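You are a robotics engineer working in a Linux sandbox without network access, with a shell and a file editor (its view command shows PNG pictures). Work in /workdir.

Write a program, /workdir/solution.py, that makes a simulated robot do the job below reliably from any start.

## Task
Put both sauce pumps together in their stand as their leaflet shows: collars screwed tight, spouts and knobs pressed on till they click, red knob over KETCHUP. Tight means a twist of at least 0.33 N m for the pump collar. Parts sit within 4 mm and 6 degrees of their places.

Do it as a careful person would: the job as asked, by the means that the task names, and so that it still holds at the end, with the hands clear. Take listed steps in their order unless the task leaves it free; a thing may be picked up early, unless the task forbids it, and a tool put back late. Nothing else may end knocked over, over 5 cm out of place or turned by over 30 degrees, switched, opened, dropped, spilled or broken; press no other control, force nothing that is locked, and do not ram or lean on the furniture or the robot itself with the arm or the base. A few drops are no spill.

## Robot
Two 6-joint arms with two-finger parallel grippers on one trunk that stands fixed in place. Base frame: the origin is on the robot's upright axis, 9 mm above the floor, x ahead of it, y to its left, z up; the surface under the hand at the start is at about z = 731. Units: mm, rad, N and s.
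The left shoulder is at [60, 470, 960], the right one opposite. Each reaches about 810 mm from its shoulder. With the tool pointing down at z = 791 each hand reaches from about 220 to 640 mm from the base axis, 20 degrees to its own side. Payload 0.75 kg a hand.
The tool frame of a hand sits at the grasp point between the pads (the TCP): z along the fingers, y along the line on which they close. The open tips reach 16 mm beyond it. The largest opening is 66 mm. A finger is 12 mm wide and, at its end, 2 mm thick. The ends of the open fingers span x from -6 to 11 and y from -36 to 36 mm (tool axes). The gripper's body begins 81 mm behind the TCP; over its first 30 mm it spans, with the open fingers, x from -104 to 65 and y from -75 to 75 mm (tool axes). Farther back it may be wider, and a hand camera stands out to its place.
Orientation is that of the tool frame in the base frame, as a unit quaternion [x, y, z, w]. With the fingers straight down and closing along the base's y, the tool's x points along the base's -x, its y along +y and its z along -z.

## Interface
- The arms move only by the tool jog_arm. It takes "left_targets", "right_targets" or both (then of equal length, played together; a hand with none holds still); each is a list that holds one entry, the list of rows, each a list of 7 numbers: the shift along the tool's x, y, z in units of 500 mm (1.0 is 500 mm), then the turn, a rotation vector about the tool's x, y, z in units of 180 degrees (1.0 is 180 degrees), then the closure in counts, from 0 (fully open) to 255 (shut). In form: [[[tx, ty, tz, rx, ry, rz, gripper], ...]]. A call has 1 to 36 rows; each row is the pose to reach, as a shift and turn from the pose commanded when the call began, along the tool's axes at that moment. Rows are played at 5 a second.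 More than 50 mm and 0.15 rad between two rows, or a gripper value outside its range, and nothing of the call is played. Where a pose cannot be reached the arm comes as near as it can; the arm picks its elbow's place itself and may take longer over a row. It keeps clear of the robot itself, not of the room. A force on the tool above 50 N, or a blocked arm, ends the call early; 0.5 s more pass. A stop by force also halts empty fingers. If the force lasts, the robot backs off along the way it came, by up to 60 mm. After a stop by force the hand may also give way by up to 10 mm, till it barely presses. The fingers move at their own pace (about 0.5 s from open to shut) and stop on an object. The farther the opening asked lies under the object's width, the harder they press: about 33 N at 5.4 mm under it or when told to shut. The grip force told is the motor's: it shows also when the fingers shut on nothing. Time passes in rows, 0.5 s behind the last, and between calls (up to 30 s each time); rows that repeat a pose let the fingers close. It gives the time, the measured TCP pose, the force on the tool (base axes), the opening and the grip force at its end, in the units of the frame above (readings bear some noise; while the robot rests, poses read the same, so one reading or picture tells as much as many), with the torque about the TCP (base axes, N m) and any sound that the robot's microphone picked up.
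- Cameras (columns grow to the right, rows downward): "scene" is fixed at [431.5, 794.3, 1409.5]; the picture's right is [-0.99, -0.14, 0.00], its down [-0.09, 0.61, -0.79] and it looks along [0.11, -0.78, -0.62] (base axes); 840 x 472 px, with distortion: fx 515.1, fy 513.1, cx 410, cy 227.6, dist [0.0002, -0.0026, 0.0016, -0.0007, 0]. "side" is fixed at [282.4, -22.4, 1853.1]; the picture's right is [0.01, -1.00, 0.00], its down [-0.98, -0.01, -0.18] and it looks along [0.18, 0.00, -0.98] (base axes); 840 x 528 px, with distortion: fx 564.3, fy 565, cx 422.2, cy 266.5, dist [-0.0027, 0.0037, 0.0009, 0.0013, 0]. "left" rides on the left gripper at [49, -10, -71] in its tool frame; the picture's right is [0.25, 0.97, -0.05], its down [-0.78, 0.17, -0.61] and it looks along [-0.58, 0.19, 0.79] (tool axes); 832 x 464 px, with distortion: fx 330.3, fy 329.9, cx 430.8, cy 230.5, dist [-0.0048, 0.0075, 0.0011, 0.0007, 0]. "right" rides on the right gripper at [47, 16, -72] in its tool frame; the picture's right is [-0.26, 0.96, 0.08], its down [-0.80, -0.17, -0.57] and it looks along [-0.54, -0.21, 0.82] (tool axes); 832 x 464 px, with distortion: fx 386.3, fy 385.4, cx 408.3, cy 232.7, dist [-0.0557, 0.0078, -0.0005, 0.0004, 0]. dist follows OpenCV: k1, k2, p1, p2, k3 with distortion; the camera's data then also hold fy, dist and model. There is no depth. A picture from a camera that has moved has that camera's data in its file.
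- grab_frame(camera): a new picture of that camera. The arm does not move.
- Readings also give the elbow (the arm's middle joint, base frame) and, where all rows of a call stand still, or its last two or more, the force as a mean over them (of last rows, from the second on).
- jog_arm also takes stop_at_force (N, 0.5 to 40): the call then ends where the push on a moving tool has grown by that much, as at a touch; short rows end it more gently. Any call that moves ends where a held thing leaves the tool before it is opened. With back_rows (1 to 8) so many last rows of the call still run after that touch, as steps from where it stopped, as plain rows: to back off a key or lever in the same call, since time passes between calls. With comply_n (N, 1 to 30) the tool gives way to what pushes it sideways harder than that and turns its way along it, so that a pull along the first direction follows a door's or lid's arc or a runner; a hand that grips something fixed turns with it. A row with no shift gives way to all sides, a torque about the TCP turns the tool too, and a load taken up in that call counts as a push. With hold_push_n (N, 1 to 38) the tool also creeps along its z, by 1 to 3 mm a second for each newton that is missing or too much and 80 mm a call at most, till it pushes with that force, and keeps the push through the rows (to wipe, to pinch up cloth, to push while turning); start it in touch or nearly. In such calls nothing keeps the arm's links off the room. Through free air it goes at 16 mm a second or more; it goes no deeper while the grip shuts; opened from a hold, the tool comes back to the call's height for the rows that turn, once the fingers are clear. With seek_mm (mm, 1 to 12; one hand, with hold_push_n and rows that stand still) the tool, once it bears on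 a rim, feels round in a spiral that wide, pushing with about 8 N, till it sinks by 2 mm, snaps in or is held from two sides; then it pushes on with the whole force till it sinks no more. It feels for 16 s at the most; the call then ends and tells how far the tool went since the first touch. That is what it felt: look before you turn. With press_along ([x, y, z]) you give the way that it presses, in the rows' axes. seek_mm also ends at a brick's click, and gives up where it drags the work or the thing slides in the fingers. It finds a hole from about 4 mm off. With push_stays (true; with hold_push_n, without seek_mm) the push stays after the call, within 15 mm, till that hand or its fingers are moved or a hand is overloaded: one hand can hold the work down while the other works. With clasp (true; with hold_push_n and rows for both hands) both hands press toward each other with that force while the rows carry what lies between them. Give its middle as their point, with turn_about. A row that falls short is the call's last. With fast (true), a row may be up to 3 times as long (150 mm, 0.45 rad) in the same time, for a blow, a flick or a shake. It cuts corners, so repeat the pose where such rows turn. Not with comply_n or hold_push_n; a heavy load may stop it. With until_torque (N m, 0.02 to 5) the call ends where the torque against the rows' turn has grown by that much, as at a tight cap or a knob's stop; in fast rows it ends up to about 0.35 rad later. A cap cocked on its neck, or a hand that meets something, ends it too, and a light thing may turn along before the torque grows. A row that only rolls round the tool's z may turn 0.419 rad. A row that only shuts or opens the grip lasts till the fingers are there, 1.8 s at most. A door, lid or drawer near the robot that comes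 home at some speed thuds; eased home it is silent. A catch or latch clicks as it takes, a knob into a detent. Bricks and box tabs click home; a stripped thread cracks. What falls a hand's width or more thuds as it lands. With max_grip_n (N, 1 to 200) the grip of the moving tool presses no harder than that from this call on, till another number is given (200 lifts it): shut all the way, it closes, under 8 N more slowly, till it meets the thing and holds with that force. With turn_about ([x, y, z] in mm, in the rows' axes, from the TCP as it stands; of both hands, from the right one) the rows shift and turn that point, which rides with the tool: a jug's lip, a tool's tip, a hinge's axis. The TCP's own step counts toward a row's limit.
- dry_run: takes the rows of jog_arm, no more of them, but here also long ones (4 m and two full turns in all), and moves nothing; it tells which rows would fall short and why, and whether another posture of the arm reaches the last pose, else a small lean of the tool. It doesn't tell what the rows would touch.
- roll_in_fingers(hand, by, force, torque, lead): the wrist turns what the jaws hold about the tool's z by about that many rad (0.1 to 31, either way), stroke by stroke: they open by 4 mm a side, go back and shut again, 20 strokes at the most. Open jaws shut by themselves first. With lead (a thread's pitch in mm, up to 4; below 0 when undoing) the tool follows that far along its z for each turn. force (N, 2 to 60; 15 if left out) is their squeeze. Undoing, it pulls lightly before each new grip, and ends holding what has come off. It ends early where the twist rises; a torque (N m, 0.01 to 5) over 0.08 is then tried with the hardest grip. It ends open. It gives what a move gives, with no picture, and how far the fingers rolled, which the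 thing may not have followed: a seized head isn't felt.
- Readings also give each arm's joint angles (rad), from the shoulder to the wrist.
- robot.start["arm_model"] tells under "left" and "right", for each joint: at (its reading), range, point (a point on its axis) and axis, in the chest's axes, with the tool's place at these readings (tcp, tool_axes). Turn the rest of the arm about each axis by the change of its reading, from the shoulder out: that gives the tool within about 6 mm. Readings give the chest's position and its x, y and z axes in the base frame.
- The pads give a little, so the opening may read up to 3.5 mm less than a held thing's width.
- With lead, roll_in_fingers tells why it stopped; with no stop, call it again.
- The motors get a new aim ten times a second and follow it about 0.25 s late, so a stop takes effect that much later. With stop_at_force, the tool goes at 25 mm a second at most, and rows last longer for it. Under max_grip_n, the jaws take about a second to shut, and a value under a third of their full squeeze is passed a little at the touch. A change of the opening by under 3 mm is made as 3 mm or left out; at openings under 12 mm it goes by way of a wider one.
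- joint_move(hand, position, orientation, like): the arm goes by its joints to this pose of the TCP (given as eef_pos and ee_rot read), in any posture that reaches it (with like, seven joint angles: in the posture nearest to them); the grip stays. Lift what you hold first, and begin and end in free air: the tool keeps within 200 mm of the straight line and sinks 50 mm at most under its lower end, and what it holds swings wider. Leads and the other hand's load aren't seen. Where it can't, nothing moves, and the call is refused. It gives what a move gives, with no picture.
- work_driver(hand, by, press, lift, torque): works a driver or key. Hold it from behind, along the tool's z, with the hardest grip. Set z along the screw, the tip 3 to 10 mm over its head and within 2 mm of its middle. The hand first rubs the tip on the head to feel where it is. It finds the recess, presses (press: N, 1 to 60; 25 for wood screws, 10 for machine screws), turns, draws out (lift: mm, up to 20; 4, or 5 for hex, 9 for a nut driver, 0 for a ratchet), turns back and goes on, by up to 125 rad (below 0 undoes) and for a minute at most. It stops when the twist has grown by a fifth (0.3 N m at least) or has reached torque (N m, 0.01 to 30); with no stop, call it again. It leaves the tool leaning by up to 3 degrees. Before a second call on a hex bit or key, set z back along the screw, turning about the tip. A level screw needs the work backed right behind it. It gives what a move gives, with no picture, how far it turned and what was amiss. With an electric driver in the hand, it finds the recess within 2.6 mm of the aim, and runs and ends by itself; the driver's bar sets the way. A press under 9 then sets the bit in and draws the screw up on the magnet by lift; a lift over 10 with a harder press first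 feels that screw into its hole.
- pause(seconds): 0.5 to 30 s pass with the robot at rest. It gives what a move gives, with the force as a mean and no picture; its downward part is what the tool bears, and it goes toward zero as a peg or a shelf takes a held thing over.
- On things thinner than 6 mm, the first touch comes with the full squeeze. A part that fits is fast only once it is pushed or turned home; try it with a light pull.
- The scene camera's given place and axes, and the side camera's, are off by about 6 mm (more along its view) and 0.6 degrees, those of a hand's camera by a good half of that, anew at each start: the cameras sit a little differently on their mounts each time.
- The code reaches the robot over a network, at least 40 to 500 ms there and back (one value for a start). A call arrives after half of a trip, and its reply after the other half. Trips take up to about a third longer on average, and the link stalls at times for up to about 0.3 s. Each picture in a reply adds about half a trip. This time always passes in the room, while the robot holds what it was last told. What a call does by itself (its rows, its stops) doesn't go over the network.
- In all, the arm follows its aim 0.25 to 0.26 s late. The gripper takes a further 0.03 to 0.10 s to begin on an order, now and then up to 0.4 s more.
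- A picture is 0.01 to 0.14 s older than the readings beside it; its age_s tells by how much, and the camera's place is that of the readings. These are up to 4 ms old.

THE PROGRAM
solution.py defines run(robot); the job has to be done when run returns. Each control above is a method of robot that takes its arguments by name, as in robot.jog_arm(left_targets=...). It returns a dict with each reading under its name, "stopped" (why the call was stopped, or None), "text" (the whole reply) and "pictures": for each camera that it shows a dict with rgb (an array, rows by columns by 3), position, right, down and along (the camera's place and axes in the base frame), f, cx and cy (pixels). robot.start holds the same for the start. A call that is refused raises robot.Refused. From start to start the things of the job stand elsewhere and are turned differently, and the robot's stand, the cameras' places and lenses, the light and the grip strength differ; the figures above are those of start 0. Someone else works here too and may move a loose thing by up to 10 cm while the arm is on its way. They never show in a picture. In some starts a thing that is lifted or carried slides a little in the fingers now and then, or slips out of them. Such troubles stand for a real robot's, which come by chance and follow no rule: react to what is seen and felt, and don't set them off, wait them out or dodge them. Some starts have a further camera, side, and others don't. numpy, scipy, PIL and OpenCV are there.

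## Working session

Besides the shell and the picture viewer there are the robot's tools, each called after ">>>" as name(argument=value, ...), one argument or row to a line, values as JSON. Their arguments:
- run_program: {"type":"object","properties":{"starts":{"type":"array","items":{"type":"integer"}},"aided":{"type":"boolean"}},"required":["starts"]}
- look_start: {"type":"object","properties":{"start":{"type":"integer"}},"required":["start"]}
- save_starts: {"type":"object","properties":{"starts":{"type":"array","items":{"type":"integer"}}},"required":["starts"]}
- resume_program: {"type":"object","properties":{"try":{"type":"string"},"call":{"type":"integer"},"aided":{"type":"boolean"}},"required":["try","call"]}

Start 0 reads:
time: 0.0
left_eef_pos: [372.7, 188.5, 1008.8]
left_ee_rot: [0.003, 1.0, 0.007, -0.009]
left_contact_force: [0.5, -0.1, 0.2]
left_moment: [0.04, 0.0, 0.01]
left_gripper_width: 66.1
left_grasp_force: 0.0
left_joint angles: [0.733, 0.23, 0.0, 1.44, 0.002, 1.494, 0.728]
left_elbow: [154.1, 384.9, 1238.1]
right_eef_pos: [332.9, -115.2, 1011.5]
right_ee_rot: [-0.003, 1.0, -0.01, -0.007]
right_contact_force: [0.4, 0.2, 0.0]
right_moment: [-0.02, 0.0, 0.02]
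right_gripper_width: 66.1
right_grasp_force: 0.0
right_joint angles: [0.915, 0.328, 0.0, 1.29, 0.0, 1.548, 0.909]
right_elbow: [152.9, -349.0, 1225.0]
chest position: [0.0, -0.0, 960.0]
chest axes: [[1.0, -0.0004, 0.0], [0.0004, 1.0, 0.0], [0.0, 0.0, 1.0]]
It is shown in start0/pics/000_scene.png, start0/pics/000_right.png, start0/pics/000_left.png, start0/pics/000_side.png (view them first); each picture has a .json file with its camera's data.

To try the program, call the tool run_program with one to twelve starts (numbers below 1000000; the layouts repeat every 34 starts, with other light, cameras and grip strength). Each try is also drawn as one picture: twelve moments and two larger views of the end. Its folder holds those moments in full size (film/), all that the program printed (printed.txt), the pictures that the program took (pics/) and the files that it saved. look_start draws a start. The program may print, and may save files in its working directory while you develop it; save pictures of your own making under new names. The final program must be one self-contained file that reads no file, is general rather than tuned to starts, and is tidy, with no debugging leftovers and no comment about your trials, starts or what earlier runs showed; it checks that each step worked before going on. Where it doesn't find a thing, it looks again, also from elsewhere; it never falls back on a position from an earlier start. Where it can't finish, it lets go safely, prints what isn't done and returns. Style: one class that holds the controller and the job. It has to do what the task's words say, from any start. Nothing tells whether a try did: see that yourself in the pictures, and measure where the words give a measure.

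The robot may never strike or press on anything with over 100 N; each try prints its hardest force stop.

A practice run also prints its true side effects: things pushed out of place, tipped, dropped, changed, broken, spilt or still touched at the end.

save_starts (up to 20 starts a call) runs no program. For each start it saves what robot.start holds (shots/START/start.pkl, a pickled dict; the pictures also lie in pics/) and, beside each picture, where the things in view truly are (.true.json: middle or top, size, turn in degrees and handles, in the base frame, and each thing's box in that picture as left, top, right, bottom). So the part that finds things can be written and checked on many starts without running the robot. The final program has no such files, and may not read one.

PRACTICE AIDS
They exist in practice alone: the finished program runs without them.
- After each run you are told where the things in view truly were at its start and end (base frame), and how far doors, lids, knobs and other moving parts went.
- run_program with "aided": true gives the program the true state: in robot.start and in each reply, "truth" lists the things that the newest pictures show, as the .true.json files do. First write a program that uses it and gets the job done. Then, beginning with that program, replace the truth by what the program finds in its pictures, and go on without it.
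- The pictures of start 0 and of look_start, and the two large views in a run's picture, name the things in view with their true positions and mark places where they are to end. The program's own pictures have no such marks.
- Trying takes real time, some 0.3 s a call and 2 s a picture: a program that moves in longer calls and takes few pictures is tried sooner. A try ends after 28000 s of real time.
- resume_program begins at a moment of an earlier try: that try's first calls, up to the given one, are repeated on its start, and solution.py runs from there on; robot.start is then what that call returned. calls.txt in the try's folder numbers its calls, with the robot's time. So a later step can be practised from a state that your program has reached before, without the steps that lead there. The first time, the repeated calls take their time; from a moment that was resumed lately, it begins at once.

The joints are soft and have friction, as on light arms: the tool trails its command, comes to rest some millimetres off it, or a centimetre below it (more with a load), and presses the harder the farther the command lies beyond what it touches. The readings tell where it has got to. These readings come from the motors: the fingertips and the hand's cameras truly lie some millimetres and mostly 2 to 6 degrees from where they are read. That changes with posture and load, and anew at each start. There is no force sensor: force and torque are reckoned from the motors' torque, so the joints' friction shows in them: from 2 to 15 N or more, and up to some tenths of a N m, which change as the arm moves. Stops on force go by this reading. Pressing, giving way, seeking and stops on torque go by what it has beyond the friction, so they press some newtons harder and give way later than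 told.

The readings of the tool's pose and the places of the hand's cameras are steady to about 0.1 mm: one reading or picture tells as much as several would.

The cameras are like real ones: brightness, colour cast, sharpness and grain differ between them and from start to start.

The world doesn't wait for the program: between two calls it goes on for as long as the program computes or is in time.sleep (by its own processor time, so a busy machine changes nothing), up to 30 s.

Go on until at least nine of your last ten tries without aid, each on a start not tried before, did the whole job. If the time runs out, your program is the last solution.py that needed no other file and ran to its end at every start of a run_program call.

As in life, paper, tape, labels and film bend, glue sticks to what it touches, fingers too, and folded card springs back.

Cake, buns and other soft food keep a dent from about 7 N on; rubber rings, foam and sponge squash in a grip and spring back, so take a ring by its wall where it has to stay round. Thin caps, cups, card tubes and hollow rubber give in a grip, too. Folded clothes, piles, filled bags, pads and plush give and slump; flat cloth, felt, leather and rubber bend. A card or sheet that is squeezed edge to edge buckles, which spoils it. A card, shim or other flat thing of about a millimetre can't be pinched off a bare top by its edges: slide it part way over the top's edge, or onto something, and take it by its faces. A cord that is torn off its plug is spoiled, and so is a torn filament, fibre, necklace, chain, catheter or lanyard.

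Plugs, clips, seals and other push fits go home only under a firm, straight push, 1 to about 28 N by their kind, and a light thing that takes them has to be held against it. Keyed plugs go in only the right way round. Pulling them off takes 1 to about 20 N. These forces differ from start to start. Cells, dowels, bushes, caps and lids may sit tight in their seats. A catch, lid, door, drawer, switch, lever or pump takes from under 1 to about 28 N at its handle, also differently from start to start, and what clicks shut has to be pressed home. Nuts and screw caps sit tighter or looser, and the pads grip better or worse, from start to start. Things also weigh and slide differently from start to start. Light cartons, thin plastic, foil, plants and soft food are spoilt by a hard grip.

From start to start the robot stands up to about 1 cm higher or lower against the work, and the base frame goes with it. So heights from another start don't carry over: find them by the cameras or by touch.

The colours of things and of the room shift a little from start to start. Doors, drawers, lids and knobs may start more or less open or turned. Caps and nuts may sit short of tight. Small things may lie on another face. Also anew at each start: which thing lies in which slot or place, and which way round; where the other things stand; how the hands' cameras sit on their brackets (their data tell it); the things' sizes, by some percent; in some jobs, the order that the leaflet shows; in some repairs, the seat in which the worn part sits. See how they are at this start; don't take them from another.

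```bash
cd /workdir && ls -laR . | head -50 && cat start0/pics/*.json; nproc; free -g; python3 -c "import sys, numpy, scipy, cv2, PIL; print(sys.version, numpy.__version__, scipy.__version__, cv2.__version__, PIL.__version__)"
```

```text
.:
total 16
drwxr-xr-x  4 agent agent 4096 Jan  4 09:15 .
drwxr-xr-x 22 root  root  4096 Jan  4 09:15 ..
drwxr-xr-x  2 agent agent 4096 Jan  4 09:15 pics
drwxr-xr-x  3 agent agent 4096 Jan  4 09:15 start0

./pics:
total 8
drwxr-xr-x 2 agent agent 4096 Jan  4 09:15 .
drwxr-xr-x 4 agent agent 4096 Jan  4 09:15 ..

./start0:
total 12
drwxr-xr-x 3 agent agent 4096 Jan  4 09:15 .
drwxr-xr-x 4 agent agent 4096 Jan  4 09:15 ..
drwxr-xr-x 2 agent agent 4096 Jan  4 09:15 pics

./start0/pics:
total 2184
drwxr-xr-x 2 agent agent   4096 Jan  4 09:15 .
drwxr-xr-x 3 agent agent   4096 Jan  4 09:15 ..
-rw-r--r-- 1 agent agent    270 Jan  1  1970 000_left.json
-rw-r--r-- 1 agent agent 527700 Jan  1  1970 000_left.png
-rw-r--r-- 1 agent agent    277 Jan  1  1970 000_right.json
-rw-r--r-- 1 agent agent 525095 Jan  1  1970 000_right.png
-rw-r--r-- 1 agent agent    276 Jan  1  1970 000_scene.json
-rw-r--r-- 1 agent agent 574378 Jan  1  1970 000_scene.png
-rw-r--r-- 1 agent agent    267 Jan  1  1970 000_side.json
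-rw-r--r-- 1 agent agent 575447 Jan  1  1970 000_side.png
{"position": [325.0, 177.5, 1080.9], "right": [-0.2426, 0.9678, 0.067], "down": [0.7874, 0.1562, 0.5962], "along": [0.5666, 0.1974, -0.8], "f": 330.3, "cx": 430.8, "cy": 230.5, "fy": 329.9, "dist": [-0.0048, 0.0075, 0.0011, 0.0007, 0], "model": "radial", "age_s": 0.017}{"position": [286.9, -98.4, 1084.0], "right": [0.2512, 0.9623, -0.1044], "down": [0.8121, -0.1507, 0.5638], "along": [0.5269, -0.2263, -0.8193], "f": 386.3, "cx": 408.3, "cy": 232.7, "fy": 385.4, "dist": [-0.0557, 0.0078, -0.0005, 0.0004, 0], "model": "radial", "age_s": 0.022}{"position": [431.5, 794.3, 1409.5], "right": [-0.9896, -0.1442, 0.0], "down": [-0.0888, 0.6096, -0.7877], "along": [0.1136, -0.7795, -0.6161], "f": 515.1, "cx": 410.0, "cy": 227.6, "fy": 513.1, "dist": [0.0002, -0.0026, 0.0016, -0.0007, 0], "model": "radial", "age_s": 0.097}{"position": [282.4, -22.4, 1853.1], "right": [0.0062, -1.0, 0.0], "down": [-0.984, -0.0061, -0.178], "along": [0.178, 0.0011, -0.984], "f": 564.3, "cx": 422.2, "cy": 266.5, "fy": 565.0, "dist": [-0.0027, 0.0037, 0.0009, 0.0013, 0], "model": "radial", "age_s": 0.062}2
               total        used        free      shared  buff/cache   available
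Mem:               3           0           3           0           0           3
Swap:              0           0           0
3.13.15 (main, Aug  5 2026, 12:25:43) [GCC 15.3.0] 2.3.5 1.16.1 4.12.0 12.3.0
```

View /workdir/start0/pics/000_scene.png

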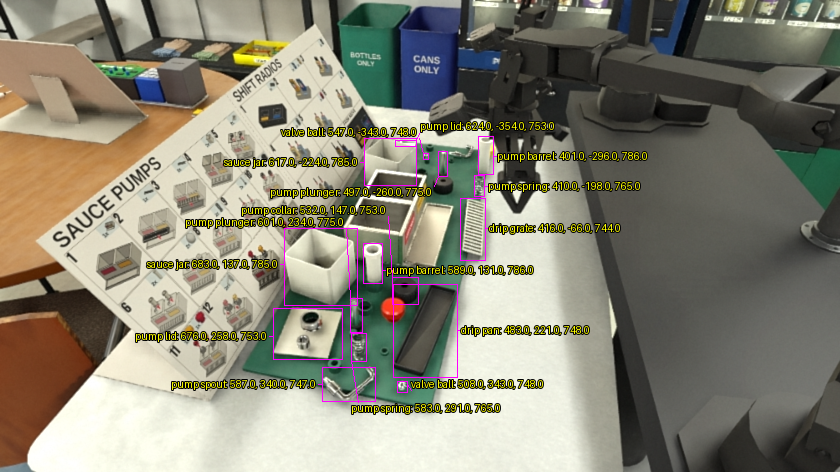

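View /workdir/start0/pics/000_side.png

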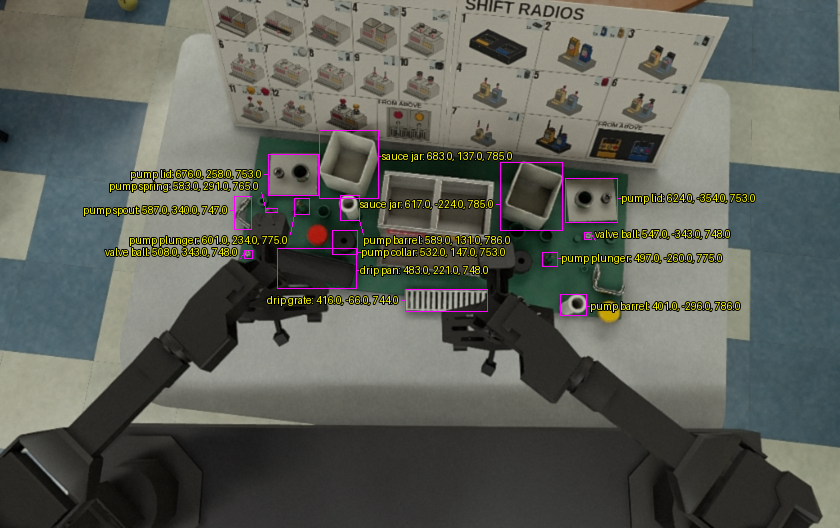

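View /workdir/start0/pics/000_left.png

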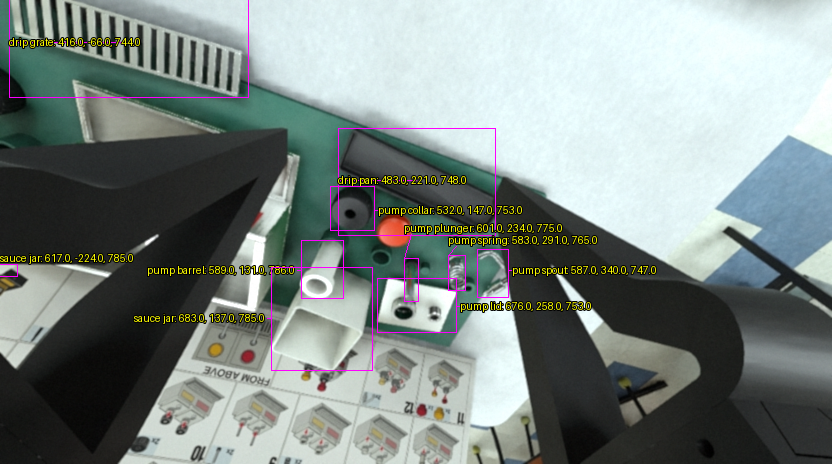

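View /workdir/start0/pics/000_right.png

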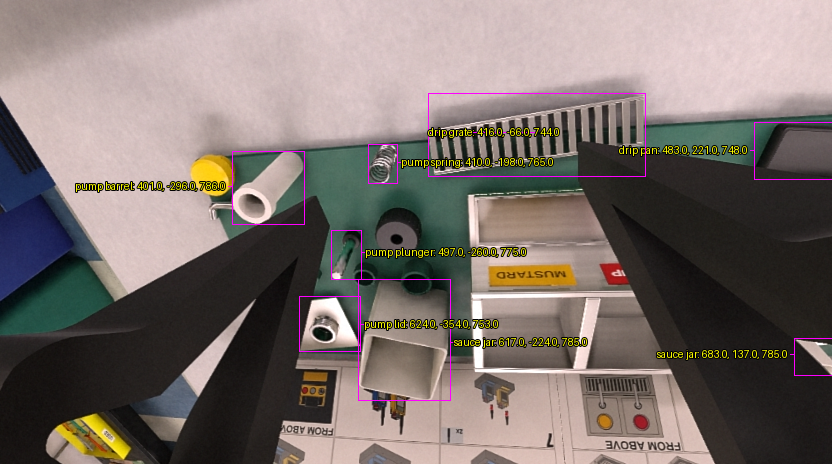

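>>> save_starts(
  starts=[0,1,2,3,4,5,6,7,8,9,10,11,12,13,14,15,16,17,18,19],
)

```text
shots/0: start.pkl, pics/000_scene.true.json, pics/000_right.true.json, pics/000_left.true.json, pics/000_side.true.json
shots/1: start.pkl, pics/000_scene.true.json, pics/000_right.true.json, pics/000_left.true.json, pics/000_side.true.json
shots/2: start.pkl, pics/000_scene.true.json, pics/000_right.true.json, pics/000_left.true.json, pics/000_side.true.json
shots/3: start.pkl, pics/000_scene.true.json, pics/000_right.true.json, pics/000_left.true.json, pics/000_side.true.json
shots/4: start.pkl, pics/000_scene.true.json, pics/000_right.true.json, pics/000_left.true.json, pics/000_side.true.json
shots/5: start.pkl, pics/000_scene.true.json, pics/000_right.true.json, pics/000_left.true.json, pics/000_side.true.json
shots/6: start.pkl, pics/000_scene.true.json, pics/000_right.true.json, pics/000_left.true.json, pics/000_side.true.json
shots/7: start.pkl, pics/000_scene.true.json, pics/000_right.true.json, pics/000_left.true.json, pics/000_side.true.json
shots/8: start.pkl, pics/000_scene.true.json, pics/000_right.true.json, pics/000_left.true.json, pics/000_side.true.json
shots/9: start.pkl, pics/000_scene.true.json, pics/000_right.true.json, pics/000_left.true.json, pics/000_side.true.json
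shots/10: start.pkl, pics/000_scene.true.json, pics/000_right.true.json, pics/000_left.true.json, pics/000_side.true.json
shots/11: start.pkl, pics/000_scene.true.json, pics/000_right.true.json, pics/000_left.true.json, pics/000_side.true.json
shots/12: start.pkl, pics/000_scene.true.json, pics/000_right.true.json, pics/000_left.true.json, pics/000_side.true.json
shots/13: start.pkl, pics/000_scene.true.json, pics/000_right.true.json, pics/000_left.true.json, pics/000_side.true.json
shots/14: start.pkl, pics/000_scene.true.json, pics/000_right.true.json, pics/000_left.true.json, pics/000_side.true.json
shots/15: start.pkl, pics/000_scene.true.json, pics/000_right.true.json, pics/000_left.true.json, pics/000_side.true.json
shots/16: start.pkl, pics/000_scene.true.json, pics/000_right.true.json, pics/000_left.true.json, pics/000_side.true.json
shots/17: start.pkl, pics/000_scene.true.json, pics/000_right.true.json, pics/000_left.true.json, pics/000_side.true.json
shots/18: start.pkl, pics/000_scene.true.json, pics/000_right.true.json, pics/000_left.true.json, pics/000_side.true.json
shots/19: start.pkl, pics/000_scene.true.json, pics/000_right.true.json, pics/000_left.true.json, pics/000_side.true.json
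```

>>> look_start(
  start=1,
)

```text
time: 0.0
left_eef_pos: [305.3, 739.5, 1082.2]
left_ee_rot: [-0.002, 1.0, -0.009, -0.009]
left_contact_force: [-0.1, 0.5, -0.4]
left_moment: [-0.02, -0.02, -0.01]
left_gripper_width: 66.0
left_grasp_force: 0.0
left_joint angles: [-0.831, 0.037, 0.0, 1.452, -0.002, 1.679, -0.829]
left_elbow: [108.0, 521.9, 1258.1]
right_eef_pos: [335.3, -109.0, 994.2]
right_ee_rot: [-0.003, 1.0, -0.01, -0.007]
right_contact_force: [0.3, -0.6, -0.2]
right_moment: [0.03, -0.03, 0.02]
right_gripper_width: 66.0
right_grasp_force: 0.1
right_joint angles: [0.92, 0.353, 0.0, 1.309, 0.0, 1.504, 0.913]
right_elbow: [157.1, -343.1, 1221.0]
chest position: [-0.0, 0.1, 960.0]
chest axes: [[1.0, 0.0, 0.0], [0.0, 1.0, 0.0], [0.0, 0.0, 1.0]]
pictures: runs/002_start1/pics/000_scene.png, runs/002_start1/pics/000_right.png, runs/002_start1/pics/000_left.png, runs/002_start1/pics/000_side.png
```

```bash
cd /workdir && ls shots/0 shots/0/pics; cat shots/0/pics/000_side.true.json; echo; python3 -c "
import pickle
d=pickle.load(open('shots/0/start.pkl','rb'))
for k,v in d.items():
    if k=='pictures':
        for c,p in v.items(): print(c,{a:(b if a!='rgb' else b.shape) for a,b in p.items()})
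    else: print(k,repr(v))
"; pip list 2>/dev/null; which gcc g++ cc clang
```

```text
shots/0:
pics
start.pkl

shots/0/pics:
000_left.json
000_left.png
000_left.true.json
000_right.json
000_right.png
000_right.true.json
000_scene.json
000_scene.png
000_scene.true.json
000_side.json
000_side.png
000_side.true.json
{"time_s": 0.0, "things": [{"name": "drip pan", "centre": [483.0, 221.0, 748.0], "size": [190.0, 50.0, 13.0], "yaw": 78.0, "tilt": 0, "foot_top_z": [741.0, 754.0], "box": [277, 248, 356, 288]}, {"name": "drip grate", "centre": [416.0, -66.0, 744.0], "size": [179.0, 41.0, 15.0], "yaw": -91.0, "tilt": 14, "foot_top_z": [731.0, 756.0], "box": [405, 289, 487, 311]}, {"name": "pump barrel", "centre": [589.0, 131.0, 786.0], "size": [33.0, 33.0, 90.0], "yaw": -64.0, "tilt": 0, "foot_top_z": [741.0, 831.0], "box": [340, 195, 359, 220]}, {"name": "valve ball", "centre": [508.0, 343.0, 748.0], "size": [15.0, 15.0, 15.0], "yaw": 171.0, "tilt": 0, "foot_top_z": [741.0, 756.0], "box": [244, 250, 252, 258]}, {"name": "pump spring", "centre": [583.0, 291.0, 765.0], "size": [19.0, 18.0, 47.0], "yaw": 81.0, "tilt": 0, "foot_top_z": [741.0, 788.0], "box": [265, 208, 277, 212]}, {"name": "pump plunger", "centre": [601.0, 234.0, 775.0], "size": [20.0, 20.0, 69.0], "yaw": -122.0, "tilt": 0, "foot_top_z": [741.0, 810.0], "box": [294, 198, 309, 214]}, {"name": "sauce jar", "centre": [683.0, 137.0, 785.0], "size": [85.0, 95.0, 87.0], "yaw": 72.0, "tilt": 0, "foot_top_z": [741.0, 828.0], "box": [319, 130, 378, 198]}, {"name": "pump lid", "centre": [676.0, 258.0, 753.0], "size": [89.0, 99.0, 24.0], "yaw": -180.0, "tilt": 0, "foot_top_z": [741.0, 765.0], "box": [268, 154, 318, 195]}, {"name": "pump barrel", "centre": [401.0, -296.0, 786.0], "size": [33.0, 33.0, 90.0], "yaw": -55.0, "tilt":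 0, "foot_top_z": [741.0, 831.0], "box": [560, 294, 586, 315]}, {"name": "valve ball", "centre": [547.0, -343.0, 748.0], "size": [15.0, 15.0, 15.0], "yaw": -131.0, "tilt": 0, "foot_top_z": [741.0, 756.0], "box": [584, 232, 591, 239]}, {"name": "pump spring", "centre": [410.0, -198.0, 765.0], "size": [19.0, 18.0, 47.0], "yaw": 139.0, "tilt": 0, "foot_top_z": [741.0, 788.0]}, {"name": "pump plunger", "centre": [497.0, -260.0, 775.0], "size": [20.0, 20.0, 69.0], "yaw": -23.0, "tilt": 0, "foot_top_z": [741.0, 810.0], "box": [542, 252, 557, 266]}, {"name": "sauce jar", "centre": [617.0, -224.0, 785.0], "size": [85.0, 95.0, 87.0], "yaw": 69.0, "tilt": 0, "foot_top_z": [741.0, 828.0], "box": [500, 162, 562, 230]}, {"name": "pump lid", "centre": [624.0, -354.0, 753.0], "size": [89.0, 99.0, 24.0], "yaw": 3.0, "tilt": 0, "foot_top_z": [741.0, 765.0], "box": [565, 178, 617, 222]}, {"name": "pump collar", "centre": [532.0, 147.0, 753.0], "size": [46.0, 46.0, 25.0], "yaw": 67.0, "tilt": 0, "foot_top_z": [741.0, 766.0], "box": [332, 230, 357, 254]}, {"name": "pump spout", "centre": [587.0, 340.0, 747.0], "size": [16.0, 73.0, 56.0], "yaw": 145.0, "tilt": 95, "foot_top_z": [737.0, 758.0], "box": [234, 196, 251, 229]}]}
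stopped None
text 'time: 0.0\nleft_eef_pos: [372.7, 188.5, 1008.8]\nleft_ee_rot: [0.003, 1.0, 0.007, -0.009]\nleft_contact_force: [0.5, -0.1, 0.2]\nleft_moment: [0.04, 0.0, 0.01]\nleft_gripper_width: 66.1\nleft_grasp_force: 0.0\nleft_joint angles: [0.733, 0.23, 0.0, 1.44, 0.002, 1.494, 0.728]\nleft_elbow: [154.1, 384.9, 1238.1]\nright_eef_pos: [332.9, -115.2, 1011.5]\nright_ee_rot: [-0.003, 1.0, -0.01, -0.007]\nright_contact_force: [0.4, 0.2, 0.0]\nright_moment: [-0.02, 0.0, 0.02]\nright_gripper_width: 66.1\nright_grasp_force: 0.0\nright_joint angles: [0.915, 0.328, 0.0, 1.29, 0.0, 1.548, 0.909]\nright_elbow: [152.9, -349.0, 1225.0]\nchest position: [0.0, -0.0, 960.0]\nchest axes: [[1.0, -0.0004, 0.0], [0.0004, 1.0, 0.0], [0.0, 0.0, 1.0]]'
time 0.0
left_eef_pos [372.7, 188.5, 1008.8]
left_ee_rot [0.003, 1.0, 0.007, -0.009]
left_contact_force [0.5, -0.1, 0.2]
left_moment [0.04, 0.0, 0.01]
left_gripper_width 66.1
left_grasp_force 0.0
left_joint angles [0.733, 0.23, 0.0, 1.44, 0.002, 1.494, 0.728]
left_elbow [154.1, 384.9, 1238.1]
right_eef_pos [332.9, -115.2, 1011.5]
right_ee_rot [-0.003, 1.0, -0.01, -0.007]
right_contact_force [0.4, 0.2, 0.0]
right_moment [-0.02, 0.0, 0.02]
right_gripper_width 66.1
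right_grasp_force 0.0
right_joint angles [0.915, 0.328, 0.0, 1.29, 0.0, 1.548, 0.909]
right_elbow [152.9, -349.0, 1225.0]
chest position [0.0, -0.0, 960.0]
chest axes [[1.0, -0.0004, 0.0], [0.0004, 1.0, 0.0], [0.0, 0.0, 1.0]]
scene {'position': array([ 431.5,  794.3, 1409.5]), 'right': array([-0.9896, -0.1442,  0.    ]), 'down': array([-0.0888,  0.6096, -0.7877]), 'along': array([ 0.1136, -0.7795, -0.6161]), 'f': 515.1, 'cx': 410.0, 'cy': 227.6, 'fy': 513.1, 'dist': array([ 0.0002, -0.0026,  0.0016, -0.0007,  0.    ]), 'model': 'radial', 'age_s': 0.097, 'rgb': (472, 840, 3)}
right {'position': array([ 286.9,  -98.4, 1084. ]), 'right': array([ 0.2512,  0.9623, -0.1044]), 'down': array([ 0.8121, -0.1507,  0.5638]), 'along': array([ 0.5269, -0.2263, -0.8193]), 'f': 386.3, 'cx': 408.3, 'cy': 232.7, 'fy': 385.4, 'dist': array([-0.0557,  0.0078, -0.0005,  0.0004,  0.    ]), 'model': 'radial', 'age_s': 0.022, 'rgb': (464, 832, 3)}
left {'position': array([ 325. ,  177.5, 1080.9]), 'right': array([-0.2426,  0.9678,  0.067 ]), 'down': array([0.7874, 0.1562, 0.5962]), 'along': array([ 0.5666,  0.1974, -0.8   ]), 'f': 330.3, 'cx': 430.8, 'cy': 230.5, 'fy': 329.9, 'dist': array([-0.0048,  0.0075,  0.0011,  0.0007,  0.    ]), 'model': 'radial', 'age_s': 0.017, 'rgb': (464, 832, 3)}
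side {'position': array([ 282.4,  -22.4, 1853.1]), 'right': array([ 0.0062, -1.    ,  0.    ]), 'down': array([-0.984 , -0.0061, -0.178 ]), 'along': array([ 0.178 ,  0.0011, -0.984 ]), 'f': 564.3, 'cx': 422.2, 'cy': 266.5, 'fy': 565.0, 'dist': array([-0.0027,  0.0037,  0.0009,  0.0013,  0.    ]), 'model': 'radial', 'age_s': 0.062, 'rgb': (528, 840, 3)}
arm_model {'left': {'at': [0.73234, 0.23056, 0.0, 1.4399, 0.00105, 1.49348, 0.72693], 'range': [[-3.05433, 3.05433], [-1.81514, 1.22173], [0.0, 0.0], [0.03491, 3.10669], [-3.05433, 3.05433], [-1.8326, 2.19911], [-3.05433, 3.05433]], 'point': [[60.0, 470.0, -48.1], [60.0, 470.0, 0.0], [60.0, 470.0, 0.0], [154.1, 385.4, 278.5], [302.1, 252.4, 258.6], [376.1, 185.8, 248.6], [374.3, 187.3, 143.9]], 'axis': [[0.0, 0.0, -1.0], [0.6686, 0.7436, 0.0], [0.0, 0.0, 0.0], [0.6686, 0.7436, 0.0], [-0.7399, 0.6653, 0.0995], [0.6685, 0.7437, -0.0011], [0.0174, -0.0142, 0.9997]], 'slides': [False, False, False, False, False, False, False], 'tcp': [372.7, 188.7, 48.9], 'tool_axes': [[-0.9999, 0.0043, 0.0166], [0.0046, 0.9999, 0.0141], [-0.0166, 0.0142, -0.9998]]}, 'right': {'at': [0.91508, 0.32742, 0.0, 1.28962, 0.0007, 1.54881, 0.90897], 'range': [[-3.05433, 3.05433], [-1.81514, 1.22173], [0.0, 0.0], [0.03491, 3.10669], [-3.05433, 3.05433], [-1.8326, 2.19911], [-3.05433, 3.05433]], 'point': [[60.0, -470.0, -48.0], [60.0, -470.0, 0.0], [60.0, -470.0, 0.0], [153.2, -348.8, 264.9], [275.0, -190.5, 255.7], [335.9, -111.3, 251.1], [334.3, -113.3, 146.4]], 'axis': [[0.0, 0.0, 1.0], [-0.7927, 0.6097, 0.0], [0.0, 0.0, 0.0], [-0.7927, 0.6097, 0.0], [0.609, 0.7918, -0.0461], [-0.7926, 0.6097, 0.0007], [-0.0152, -0.0187, -0.9997]], 'slides': [False, False, False, False, False, False, False], 'tcp': [332.9, -115.0, 51.4], 'tool_axes': [[-0.9999, -0.0053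, 0.0146], [-0.0056, 0.9998, -0.0186], [-0.0145, -0.0187, -0.9997]]}}which: no gcc in (/usr/local/sbin:/usr/local/bin:/usr/sbin:/usr/bin:/sbin:/bin)
which: no g++ in (/usr/local/sbin:/usr/local/bin:/usr/sbin:/usr/bin:/sbin:/bin)
which: no cc in (/usr/local/sbin:/usr/local/bin:/usr/sbin:/usr/bin:/sbin:/bin)
which: no clang in (/usr/local/sbin:/usr/local/bin:/usr/sbin:/usr/bin:/sbin:/bin)
```

View /workdir/runs/002_start1/pics/000_scene.png

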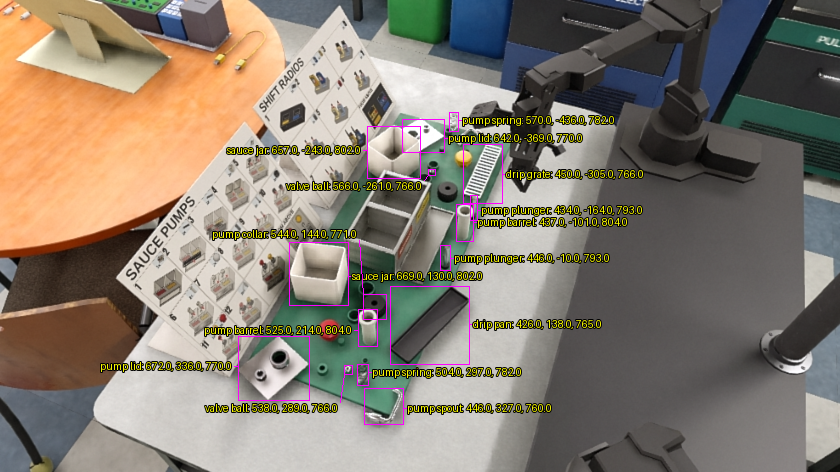

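View /workdir/runs/002_start1/pics/000_side.png

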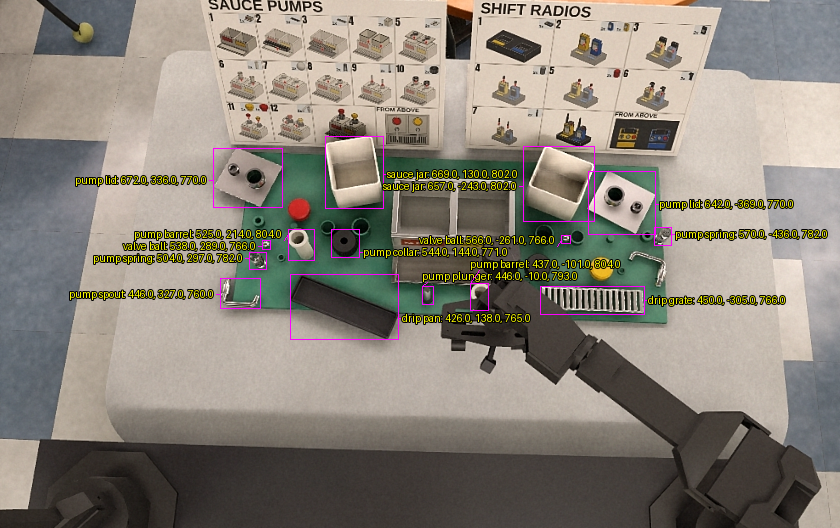

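>>> save_starts(
  starts=[20,21,22,23,24,25,26,27,28,29,30,31,32,33],
)

```text
shots/20: start.pkl, pics/000_scene.true.json, pics/000_right.true.json, pics/000_left.true.json, pics/000_side.true.json
shots/21: start.pkl, pics/000_scene.true.json, pics/000_right.true.json, pics/000_left.true.json, pics/000_side.true.json
shots/22: start.pkl, pics/000_scene.true.json, pics/000_right.true.json, pics/000_left.true.json, pics/000_side.true.json
shots/23: start.pkl, pics/000_scene.true.json, pics/000_right.true.json, pics/000_left.true.json, pics/000_side.true.json
shots/24: start.pkl, pics/000_scene.true.json, pics/000_right.true.json, pics/000_left.true.json, pics/000_side.true.json
shots/25: start.pkl, pics/000_scene.true.json, pics/000_right.true.json, pics/000_left.true.json, pics/000_side.true.json
shots/26: start.pkl, pics/000_scene.true.json, pics/000_right.true.json, pics/000_left.true.json, pics/000_side.true.json
shots/27: start.pkl, pics/000_scene.true.json, pics/000_right.true.json, pics/000_left.true.json, pics/000_side.true.json
shots/28: start.pkl, pics/000_scene.true.json, pics/000_right.true.json, pics/000_left.true.json, pics/000_side.true.json
shots/29: start.pkl, pics/000_scene.true.json, pics/000_right.true.json, pics/000_left.true.json, pics/000_side.true.json
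shots/30: start.pkl, pics/000_scene.true.json, pics/000_right.true.json, pics/000_left.true.json, pics/000_side.true.json
shots/31: start.pkl, pics/000_scene.true.json, pics/000_right.true.json, pics/000_left.true.json, pics/000_side.true.json
shots/32: start.pkl, pics/000_scene.true.json, pics/000_right.true.json, pics/000_left.true.json, pics/000_side.true.json
shots/33: start.pkl, pics/000_scene.true.json, pics/000_right.true.json, pics/000_left.true.json, pics/000_side.true.json
```

```bash
cd /workdir && mkdir -p tools v && cat > tools/sheet.py <<'EOF'
import sys, cv2, numpy as np
def sheet(files, out, cols=2, scale=1.0, crop=None, labels=None):
    ims=[]
    for i,f in enumerate(files):
        im=cv2.imread(f) if isinstance(f,str) else f.copy()
        if im is None: continue
        if crop: im=im[crop[1]:crop[3],crop[0]:crop[2]]
        if scale!=1: im=cv2.resize(im,None,fx=scale,fy=scale,interpolation=cv2.INTER_CUBIC if scale>1 else cv2.INTER_AREA)
        im=np.ascontiguousarray(im)
        t=labels[i] if labels else (f[-30:] if isinstance(f,str) else str(i))
        cv2.putText(im,t,(3,14),0,0.5,(0,0,0),3);cv2.putText(im,t,(3,14),0,0.5,(0,255,255),1)
        ims.append(im)
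    h=max(i.shape[0] for i in ims);w=max(i.shape[1] for i in ims)
    rows=(len(ims)+cols-1)//cols
    S=np.zeros((rows*h,cols*w,3),np.uint8)
    for k,i in enumerate(ims):
        S[k//cols*h:k//cols*h+i.shape[0],k%cols*w:k%cols*w+i.shape[1]]=i
    cv2.imwrite(out,S)
if __name__=='__main__':
    sheet(sys.argv[4:],sys.argv[1],int(sys.argv[2]),float(sys.argv[3]))
EOF
python3 - <<'EOF'
import json,glob,pickle,os
for s in range(34):
    d=pickle.load(open(f'shots/{s}/start.pkl','rb'))
    th={}
    for f in glob.glob(f'shots/{s}/pics/*.true.json'):
        for t in json.load(open(f))['things']:
            th[(t['name'],tuple(t.get('centre',t.get('top',[0]))))]=t
    print(s,list(d['pictures']),d['left_eef_pos'],d['right_eef_pos'],d['pictures']['scene']['position'], d['pictures'].get('side',{}).get('position'),len(th))
    if s<3:
        for k in sorted(th): print('   ',{a:b for a,b in th[k].items() if a!='box'})
EOF
python3 -c "
import pkgutil
print([m.name for m in pkgutil.iter_modules() if 'site-packages' in str(m.module_finder)])"
```

```text
0 ['scene', 'right', 'left', 'side'] [372.7, 188.5, 1008.8] [332.9, -115.2, 1011.5] [ 431.5  794.3 1409.5] [ 282.4  -22.4 1853.1] 16
    {'name': 'drip grate', 'centre': [416.0, -66.0, 744.0], 'size': [179.0, 41.0, 15.0], 'yaw': -91.0, 'tilt': 14, 'foot_top_z': [731.0, 756.0]}
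    {'name': 'drip pan', 'centre': [483.0, 221.0, 748.0], 'size': [190.0, 50.0, 13.0], 'yaw': 78.0, 'tilt': 0, 'foot_top_z': [741.0, 754.0]}
    {'name': 'pump barrel', 'centre': [401.0, -296.0, 786.0], 'size': [33.0, 33.0, 90.0], 'yaw': -55.0, 'tilt': 0, 'foot_top_z': [741.0, 831.0]}
    {'name': 'pump barrel', 'centre': [589.0, 131.0, 786.0], 'size': [33.0, 33.0, 90.0], 'yaw': -64.0, 'tilt': 0, 'foot_top_z': [741.0, 831.0]}
    {'name': 'pump collar', 'centre': [532.0, 147.0, 753.0], 'size': [46.0, 46.0, 25.0], 'yaw': 67.0, 'tilt': 0, 'foot_top_z': [741.0, 766.0]}
    {'name': 'pump lid', 'centre': [624.0, -354.0, 753.0], 'size': [89.0, 99.0, 24.0], 'yaw': 3.0, 'tilt': 0, 'foot_top_z': [741.0, 765.0]}
    {'name': 'pump lid', 'centre': [676.0, 258.0, 753.0], 'size': [89.0, 99.0, 24.0], 'yaw': -180.0, 'tilt': 0, 'foot_top_z': [741.0, 765.0]}
    {'name': 'pump plunger', 'centre': [497.0, -260.0, 775.0], 'size': [20.0, 20.0, 69.0], 'yaw': -23.0, 'tilt': 0, 'foot_top_z': [741.0, 810.0]}
    {'name': 'pump plunger', 'centre': [601.0, 234.0, 775.0], 'size': [20.0, 20.0, 69.0], 'yaw': -122.0, 'tilt': 0, 'foot_top_z': [741.0, 810.0]}
    {'name': 'pump spout', 'centre': [587.0, 340.0, 747.0], 'size': [16.0, 73.0, 56.0], 'yaw': 145.0, 'tilt': 95, 'foot_top_z': [737.0, 758.0]}
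    {'name': 'pump spring', 'centre': [410.0, -198.0, 765.0], 'size': [19.0, 18.0, 47.0], 'yaw': 139.0, 'tilt': 0, 'foot_top_z': [741.0, 788.0]}
    {'name': 'pump spring', 'centre': [583.0, 291.0, 765.0], 'size': [19.0, 18.0, 47.0], 'yaw': 81.0, 'tilt': 0, 'foot_top_z': [741.0, 788.0]}
    {'name': 'sauce jar', 'centre': [617.0, -224.0, 785.0], 'size': [85.0, 95.0, 87.0], 'yaw': 69.0, 'tilt': 0, 'foot_top_z': [741.0, 828.0]}
    {'name': 'sauce jar', 'centre': [683.0, 137.0, 785.0], 'size': [85.0, 95.0, 87.0], 'yaw': 72.0, 'tilt': 0, 'foot_top_z': [741.0, 828.0]}
    {'name': 'valve ball', 'centre': [508.0, 343.0, 748.0], 'size': [15.0, 15.0, 15.0], 'yaw': 171.0, 'tilt': 0, 'foot_top_z': [741.0, 756.0]}
    {'name': 'valve ball', 'centre': [547.0, -343.0, 748.0], 'size': [15.0, 15.0, 15.0], 'yaw': -131.0, 'tilt': 0, 'foot_top_z': [741.0, 756.0]}
1 ['scene', 'right', 'left', 'side'] [305.3, 739.5, 1082.2] [335.3, -109.0, 994.2] [ 238.1  741.1 1836.4] [ 143.3  -34.9 1982. ] 16
    {'name': 'drip grate', 'centre': [450.0, -305.0, 766.0], 'size': [181.0, 41.0, 15.0], 'yaw': 89.0, 'tilt': 0, 'foot_top_z': [758.0, 773.0]}
    {'name': 'drip pan', 'centre': [426.0, 138.0, 765.0], 'size': [192.0, 51.0, 13.0], 'yaw': -110.0, 'tilt': 0, 'foot_top_z': [758.0, 772.0]}
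    {'name': 'pump barrel', 'centre': [437.0, -101.0, 804.0], 'size': [34.0, 34.0, 91.0], 'yaw': -172.0, 'tilt': 0, 'foot_top_z': [758.0, 849.0]}
    {'name': 'pump barrel', 'centre': [525.0, 214.0, 804.0], 'size': [34.0, 34.0, 91.0], 'yaw': -126.0, 'tilt': 0, 'foot_top_z': [758.0, 849.0]}
    {'name': 'pump collar', 'centre': [544.0, 144.0, 771.0], 'size': [47.0, 47.0, 25.0], 'yaw': -114.0, 'tilt': 0, 'foot_top_z': [758.0, 784.0]}
    {'name': 'pump lid', 'centre': [642.0, -369.0, 770.0], 'size': [90.0, 100.0, 24.0], 'yaw': -28.0, 'tilt': 0, 'foot_top_z': [758.0, 782.0]}
    {'name': 'pump lid', 'centre': [672.0, 336.0, 770.0], 'size': [90.0, 100.0, 24.0], 'yaw': 158.0, 'tilt': 0, 'foot_top_z': [758.0, 782.0]}
    {'name': 'pump plunger', 'centre': [434.0, -164.0, 793.0], 'size': [20.0, 20.0, 70.0], 'yaw': 129.0, 'tilt': 0, 'foot_top_z': [758.0, 828.0]}
    {'name': 'pump plunger', 'centre': [446.0, -10.0, 793.0], 'size': [20.0, 20.0, 70.0], 'yaw': -144.0, 'tilt': 0, 'foot_top_z': [758.0, 828.0]}
    {'name': 'pump spout', 'centre': [446.0, 327.0, 760.0], 'size': [16.0, 73.0, 56.0], 'yaw': 18.0, 'tilt': 81, 'foot_top_z': [746.0, 775.0]}
    {'name': 'pump spring', 'centre': [504.0, 297.0, 782.0], 'size': [20.0, 19.0, 48.0], 'yaw': -37.0, 'tilt': 0, 'foot_top_z': [758.0, 806.0]}
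    {'name': 'pump spring', 'centre': [570.0, -436.0, 782.0], 'size': [20.0, 19.0, 48.0], 'yaw': -150.0, 'tilt': 0, 'foot_top_z': [758.0, 806.0]}
    {'name': 'sauce jar', 'centre': [657.0, -243.0, 802.0], 'size': [86.0, 96.0, 88.0], 'yaw': -22.0, 'tilt': 0, 'foot_top_z': [758.0, 846.0]}
    {'name': 'sauce jar', 'centre': [669.0, 130.0, 802.0], 'size': [86.0, 96.0, 88.0], 'yaw': -78.0, 'tilt': 0, 'foot_top_z': [758.0, 846.0]}
    {'name': 'valve ball', 'centre': [538.0, 289.0, 766.0], 'size': [15.0, 15.0, 15.0], 'yaw': -65.0, 'tilt': 0, 'foot_top_z': [758.0, 773.0]}
    {'name': 'valve ball', 'centre': [566.0, -261.0, 766.0], 'size': [15.0, 15.0, 15.0], 'yaw': 109.0, 'tilt': 0, 'foot_top_z': [758.0, 774.0]}
2 ['scene', 'right', 'left', 'side'] [309.6, 173.4, 1087.3] [371.7, -189.9, 1021.1] [ 276.1  413.4 1715.5] [ 144.9 -249.7 1839.5] 16
    {'name': 'drip grate', 'centre': [386.0, -369.0, 756.0], 'size': [183.0, 42.0, 16.0], 'yaw': -98.0, 'tilt': 0, 'foot_top_z': [748.0, 764.0]}
    {'name': 'drip pan', 'centre': [458.0, 159.0, 755.0], 'size': [194.0, 51.0, 14.0], 'yaw': 76.0, 'tilt': 0, 'foot_top_z': [748.0, 762.0]}
    {'name': 'pump barrel', 'centre': [404.0, -87.0, 794.0], 'size': [34.0, 34.0, 92.0], 'yaw': -177.0, 'tilt': 0, 'foot_top_z': [748.0, 840.0]}
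    {'name': 'pump barrel', 'centre': [574.0, 74.0, 794.0], 'size': [34.0, 34.0, 92.0], 'yaw': -76.0, 'tilt': 0, 'foot_top_z': [748.0, 840.0]}
    {'name': 'pump collar', 'centre': [510.0, 78.0, 761.0], 'size': [48.0, 48.0, 26.0], 'yaw': -178.0, 'tilt': 0, 'foot_top_z': [748.0, 774.0]}
    {'name': 'pump lid', 'centre': [596.0, -458.0, 760.0], 'size': [91.0, 101.0, 24.0], 'yaw': -147.0, 'tilt': 0, 'foot_top_z': [748.0, 773.0]}
    {'name': 'pump lid', 'centre': [676.0, 173.0, 760.0], 'size': [91.0, 101.0, 24.0], 'yaw': 175.0, 'tilt': 0, 'foot_top_z': [748.0, 773.0]}
    {'name': 'pump plunger', 'centre': [425.0, -243.0, 784.0], 'size': [20.0, 20.0, 71.0], 'yaw': -159.0, 'tilt': 0, 'foot_top_z': [748.0, 819.0]}
    {'name': 'pump plunger', 'centre': [515.0, 271.0, 784.0], 'size': [20.0, 20.0, 71.0], 'yaw': 76.0, 'tilt': 0, 'foot_top_z': [748.0, 819.0]}
    {'name': 'pump spout', 'centre': [593.0, 208.0, 757.0], 'size': [16.0, 74.0, 57.0], 'yaw': 48.0, 'tilt': 101, 'foot_top_z': [743.0, 771.0]}
    {'name': 'pump spring', 'centre': [469.0, -307.0, 773.0], 'size': [20.0, 19.0, 49.0], 'yaw': 156.0, 'tilt': 0, 'foot_top_z': [748.0, 797.0]}
    {'name': 'pump spring', 'centre': [551.0, 264.0, 773.0], 'size': [20.0, 19.0, 49.0], 'yaw': 114.0, 'tilt': 0, 'foot_top_z': [748.0, 797.0]}
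    {'name': 'sauce jar', 'centre': [606.0, -324.0, 793.0], 'size': [87.0, 97.0, 89.0], 'yaw': 84.0, 'tilt': 0, 'foot_top_z': [748.0, 838.0]}
    {'name': 'sauce jar', 'centre': [668.0, 51.0, 793.0], 'size': [87.0, 97.0, 89.0], 'yaw': 82.0, 'tilt': 0, 'foot_top_z': [748.0, 838.0]}
    {'name': 'valve ball', 'centre': [487.0, -429.0, 756.0], 'size': [16.0, 16.0, 16.0], 'yaw': -20.0, 'tilt': 0, 'foot_top_z': [748.0, 764.0]}
    {'name': 'valve ball', 'centre': [637.0, 257.0, 756.0], 'size': [16.0, 16.0, 16.0], 'yaw': 109.0, 'tilt': 0, 'foot_top_z': [748.0, 764.0]}
3 ['scene', 'right', 'left', 'side'] [278.8, 77.5, 1062.2] [366.3, -199.7, 1026.0] [ 174.1  665.9 1480.8] [ 308.1 -163.4 1854.4] 16
4 ['scene', 'right', 'left', 'side'] [284.4, 53.9, 1037.1] [308.9, -172.2, 1065.9] [ 637.   622.9 1602.6] [ 270.9  139.8 1880.1] 16
5 ['scene', 'right', 'left', 'side'] [346.4, 65.2, 984.7] [340.2, -243.0, 1042.6] [ 186.8 -928.8 1431.4] [ 655.1 -103.3 1885. ] 16
6 ['scene', 'right', 'left', 'side'] [334.5, 114.2, 1047.9] [314.4, -161.5, 1047.4] [1077.1 -199.4 1635.9] [ 281.3  161.7 1858.7] 16
7 ['scene', 'right', 'left', 'side'] [312.8, 167.0, 1084.2] [337.9, -98.5, 1018.1] [ 190.3 -750.7 1495.3] [ 584.2   55.  1882.4] 16
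8 ['scene', 'right', 'left', 'side'] [309.6, 172.8, 1112.7] [272.1, -96.7, 1071.3] [ 342.3  566.3 1662.8] [  93.3 -194.8 2170.1] 16
9 ['scene', 'right', 'left', 'side'] [320.0, 151.0, 1056.8] [266.9, -111.8, 1071.5] [ 322.5  792.1 1430.8] [ 183.3 -335.6 1865. ] 16
10 ['scene', 'right', 'left', 'side'] [339.1, 98.3, 991.2] [361.7, -209.4, 1026.9] [  30.9 1037.  2206.6] [ 304.3  -59.5 1872. ] 16
11 ['scene', 'right', 'left', 'side'] [383.2, 165.2, 985.1] [335.9, -107.9, 1044.0] [ 999.4  461.5 1533.2] [ 241.8 -219.8 1834.2] 16
12 ['scene', 'right', 'left', 'side'] [315.5, 161.0, 1101.0] [374.8, -182.2, 986.9] [  98.7 -533.  1708.4] [ 778.3   23.6 1838.5] 16
13 ['scene', 'right', 'left', 'side'] [326.5, 135.5, 1043.7] [260.0, -126.8, 1095.3] [ 103.6  462.6 1694.5] [ 196.7 -167.6 1865. ] 16
14 ['scene', 'right', 'left', 'side'] [282.2, 62.4, 1060.2] [289.9, -202.8, 1109.8] [ 230.2  681.4 1444.4] [ 244.5  185.2 1823. ] 16
15 ['scene', 'right', 'left', 'side'] [287.0, 34.5, 1047.9] [408.6, -260.5, 1044.0] [ 440.5  696.6 1433.3] [ 117.5 -268.5 2173.6] 16
16 ['scene', 'right', 'left', 'side'] [333.4, 118.0, 1021.6] [259.1, -127.5, 1078.1] [ 230.5 -445.3 1724.7] [  31.5  -16.3 2179.8] 16
17 ['scene', 'right', 'left', 'side'] [318.5, 154.0, 1026.8] [335.5, -107.1, 1028.3] [ 193.   454.9 1682.7] [ 511.8  119.2 2221.4] 16
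18 ['scene', 'right', 'left', 'side'] [342.9, 85.2, 1040.2] [298.2, -190.7, 1080.9] [  54.5 -451.5 1704.4] [ 538.4  128.2 1874.7] 16
19 ['scene', 'right', 'left', 'side'] [355.0, 220.5, 1034.0] [348.9, -42.3, 982.6] [1008.5   17.2 1701.3] [-528.8 1050.1 1943.4] 16
20 ['scene', 'right', 'left', 'side'] [283.7, 57.7, 1051.0] [436.2, -315.8, 1010.4] [-121.9 -678.2 1908.4] [ 584.3 -138.6 1860.1] 16
21 ['scene', 'right', 'left', 'side'] [303.6, 182.8, 1114.3] [335.4, -105.2, 984.3] [ 324.8  775.9 1447.2] [ 264.5 -105.8 1839.4] 16
22 ['scene', 'right', 'left', 'side'] [280.7, 69.0, 1059.4] [323.5, -141.2, 1028.3] [ 150.8  627.  1533.3] [ 218.4    3.4 1853.1] 16
23 ['scene', 'right', 'left', 'side'] [371.5, 190.6, 1013.0] [343.1, -80.4, 1038.8] [ 401.   795.  1401.7] [ 461.2 -109.3 1878.1] 16
24 ['scene', 'right', 'left', 'side'] [263.9, 120.0, 1067.9] [259.5, -126.8, 1081.6] [ 228.  -726.3 1563.6] [ 552.1  -30.4 1897.4] 16
25 ['scene', 'right', 'left', 'side'] [385.8, 158.7, 982.0] [336.1, -106.2, 982.6] [-165.6  903.  2243.6] [ 609.7  -32.9 1874.1] 16
26 ['scene', 'right', 'left', 'side'] [303.9, 182.4, 1087.2] [329.0, -129.0, 1039.4] [ 247.5 -832.3 1454.3] [ 178.9  -80.  1857.7] 16
27 ['scene', 'right', 'left', 'side'] [339.7, 94.7, 987.3] [331.0, -255.6, 1083.5] [ 884.9  456.  1580.7] [ 273.   255.4 1813.1] 16
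28 ['scene', 'right', 'left', 'side'] [364.0, 203.9, 1003.7] [341.0, -85.9, 1015.5] [ 667.8 -769.4 1516.2] [ 179.9 -188.8 1833.2] 16
29 ['scene', 'right', 'left', 'side'] [261.6, 125.0, 1076.3] [331.1, -120.3, 981.0] [ 253.1  845.3 1455. ] [ 502.2   -5.5 1881.1] 16
30 ['scene', 'right', 'left', 'side'] [363.4, 206.3, 1051.3] [345.5, -60.9, 988.8] [-640.3  992.4 1914.7] [ 612.5  180.2 1877.6] 16
31 ['scene', 'right', 'left', 'side'] [339.0, 97.3, 1017.6] [336.1, -248.3, 1065.2] [ 759.7 -740.9 1535.5] [ 272.3   71.7 1844.7] 16
32 ['scene', 'right', 'left', 'side'] [314.3, 164.4, 1062.9] [333.2, -114.8, 979.9] [ 520.4  606.8 1689.6] [  -2.6 -715.3 1961. ] 16
33 ['scene', 'right', 'left', 'side'] [321.6, 148.4, 1032.2] [354.2, -221.6, 1053.1] [1104.    60.9 1615.2] [ 215.   177.9 1863.2] 16
['OpenGL', 'PIL', 'absl', 'etils', 'fsspec', 'glfw', 'importlib_resources', 'mujoco', 'numpy', 'scipy', 'typing_extensions', 'zipp']
```

```bash
cd /workdir && python3 - <<'EOF'
import sys; sys.path.insert(0,'tools')
import json,glob,pickle,os,cv2,numpy as np
from sheet import sheet
def proj(p,X):
    R=np.array([p['right'],p['down'],p['along']]);c=(X-p['position'])@R.T
    x=c[...,0]/c[...,2];y=c[...,1]/c[...,2];k1,k2,p1,p2,k3=p['dist'];r2=x*x+y*y
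    g=1+k1*r2+k2*r2*r2+k3*r2**3
    xd=x*g+2*p1*x*y+p2*(r2+2*x*x);yd=y*g+p1*(r2+2*y*y)+2*p2*x*y
    return np.stack([p['f']*xd+p['cx'],p['fy']*yd+p['cy']],-1)
ims=[]
for s in range(34):
    d=pickle.load(open(f'shots/{s}/start.pkl','rb'))
    z=[t['foot_top_z'][0] for t in json.load(open(f'shots/{s}/pics/000_side.true.json'))['things'] if t['name']=='sauce jar'][0]
    xs=np.arange(800,280,-1.5);ys=np.arange(600,-600,-1.5)
    X=np.stack([*np.meshgrid(xs,ys,indexing='ij'),np.full((len(xs),len(ys)),z)],-1)
    p=d['pictures']['side'];uv=proj(p,X).astype(np.float32)
    ims.append(cv2.remap(p['rgb'][...,::-1],uv[...,0],uv[...,1],cv2.INTER_CUBIC))
for k in range(0,34,8):
    sheet(ims[k:k+8],f'v/top{k//8}.png',2,labels=[str(i) for i in range(k,k+8)])
EOF
```

```text
(no output)
```

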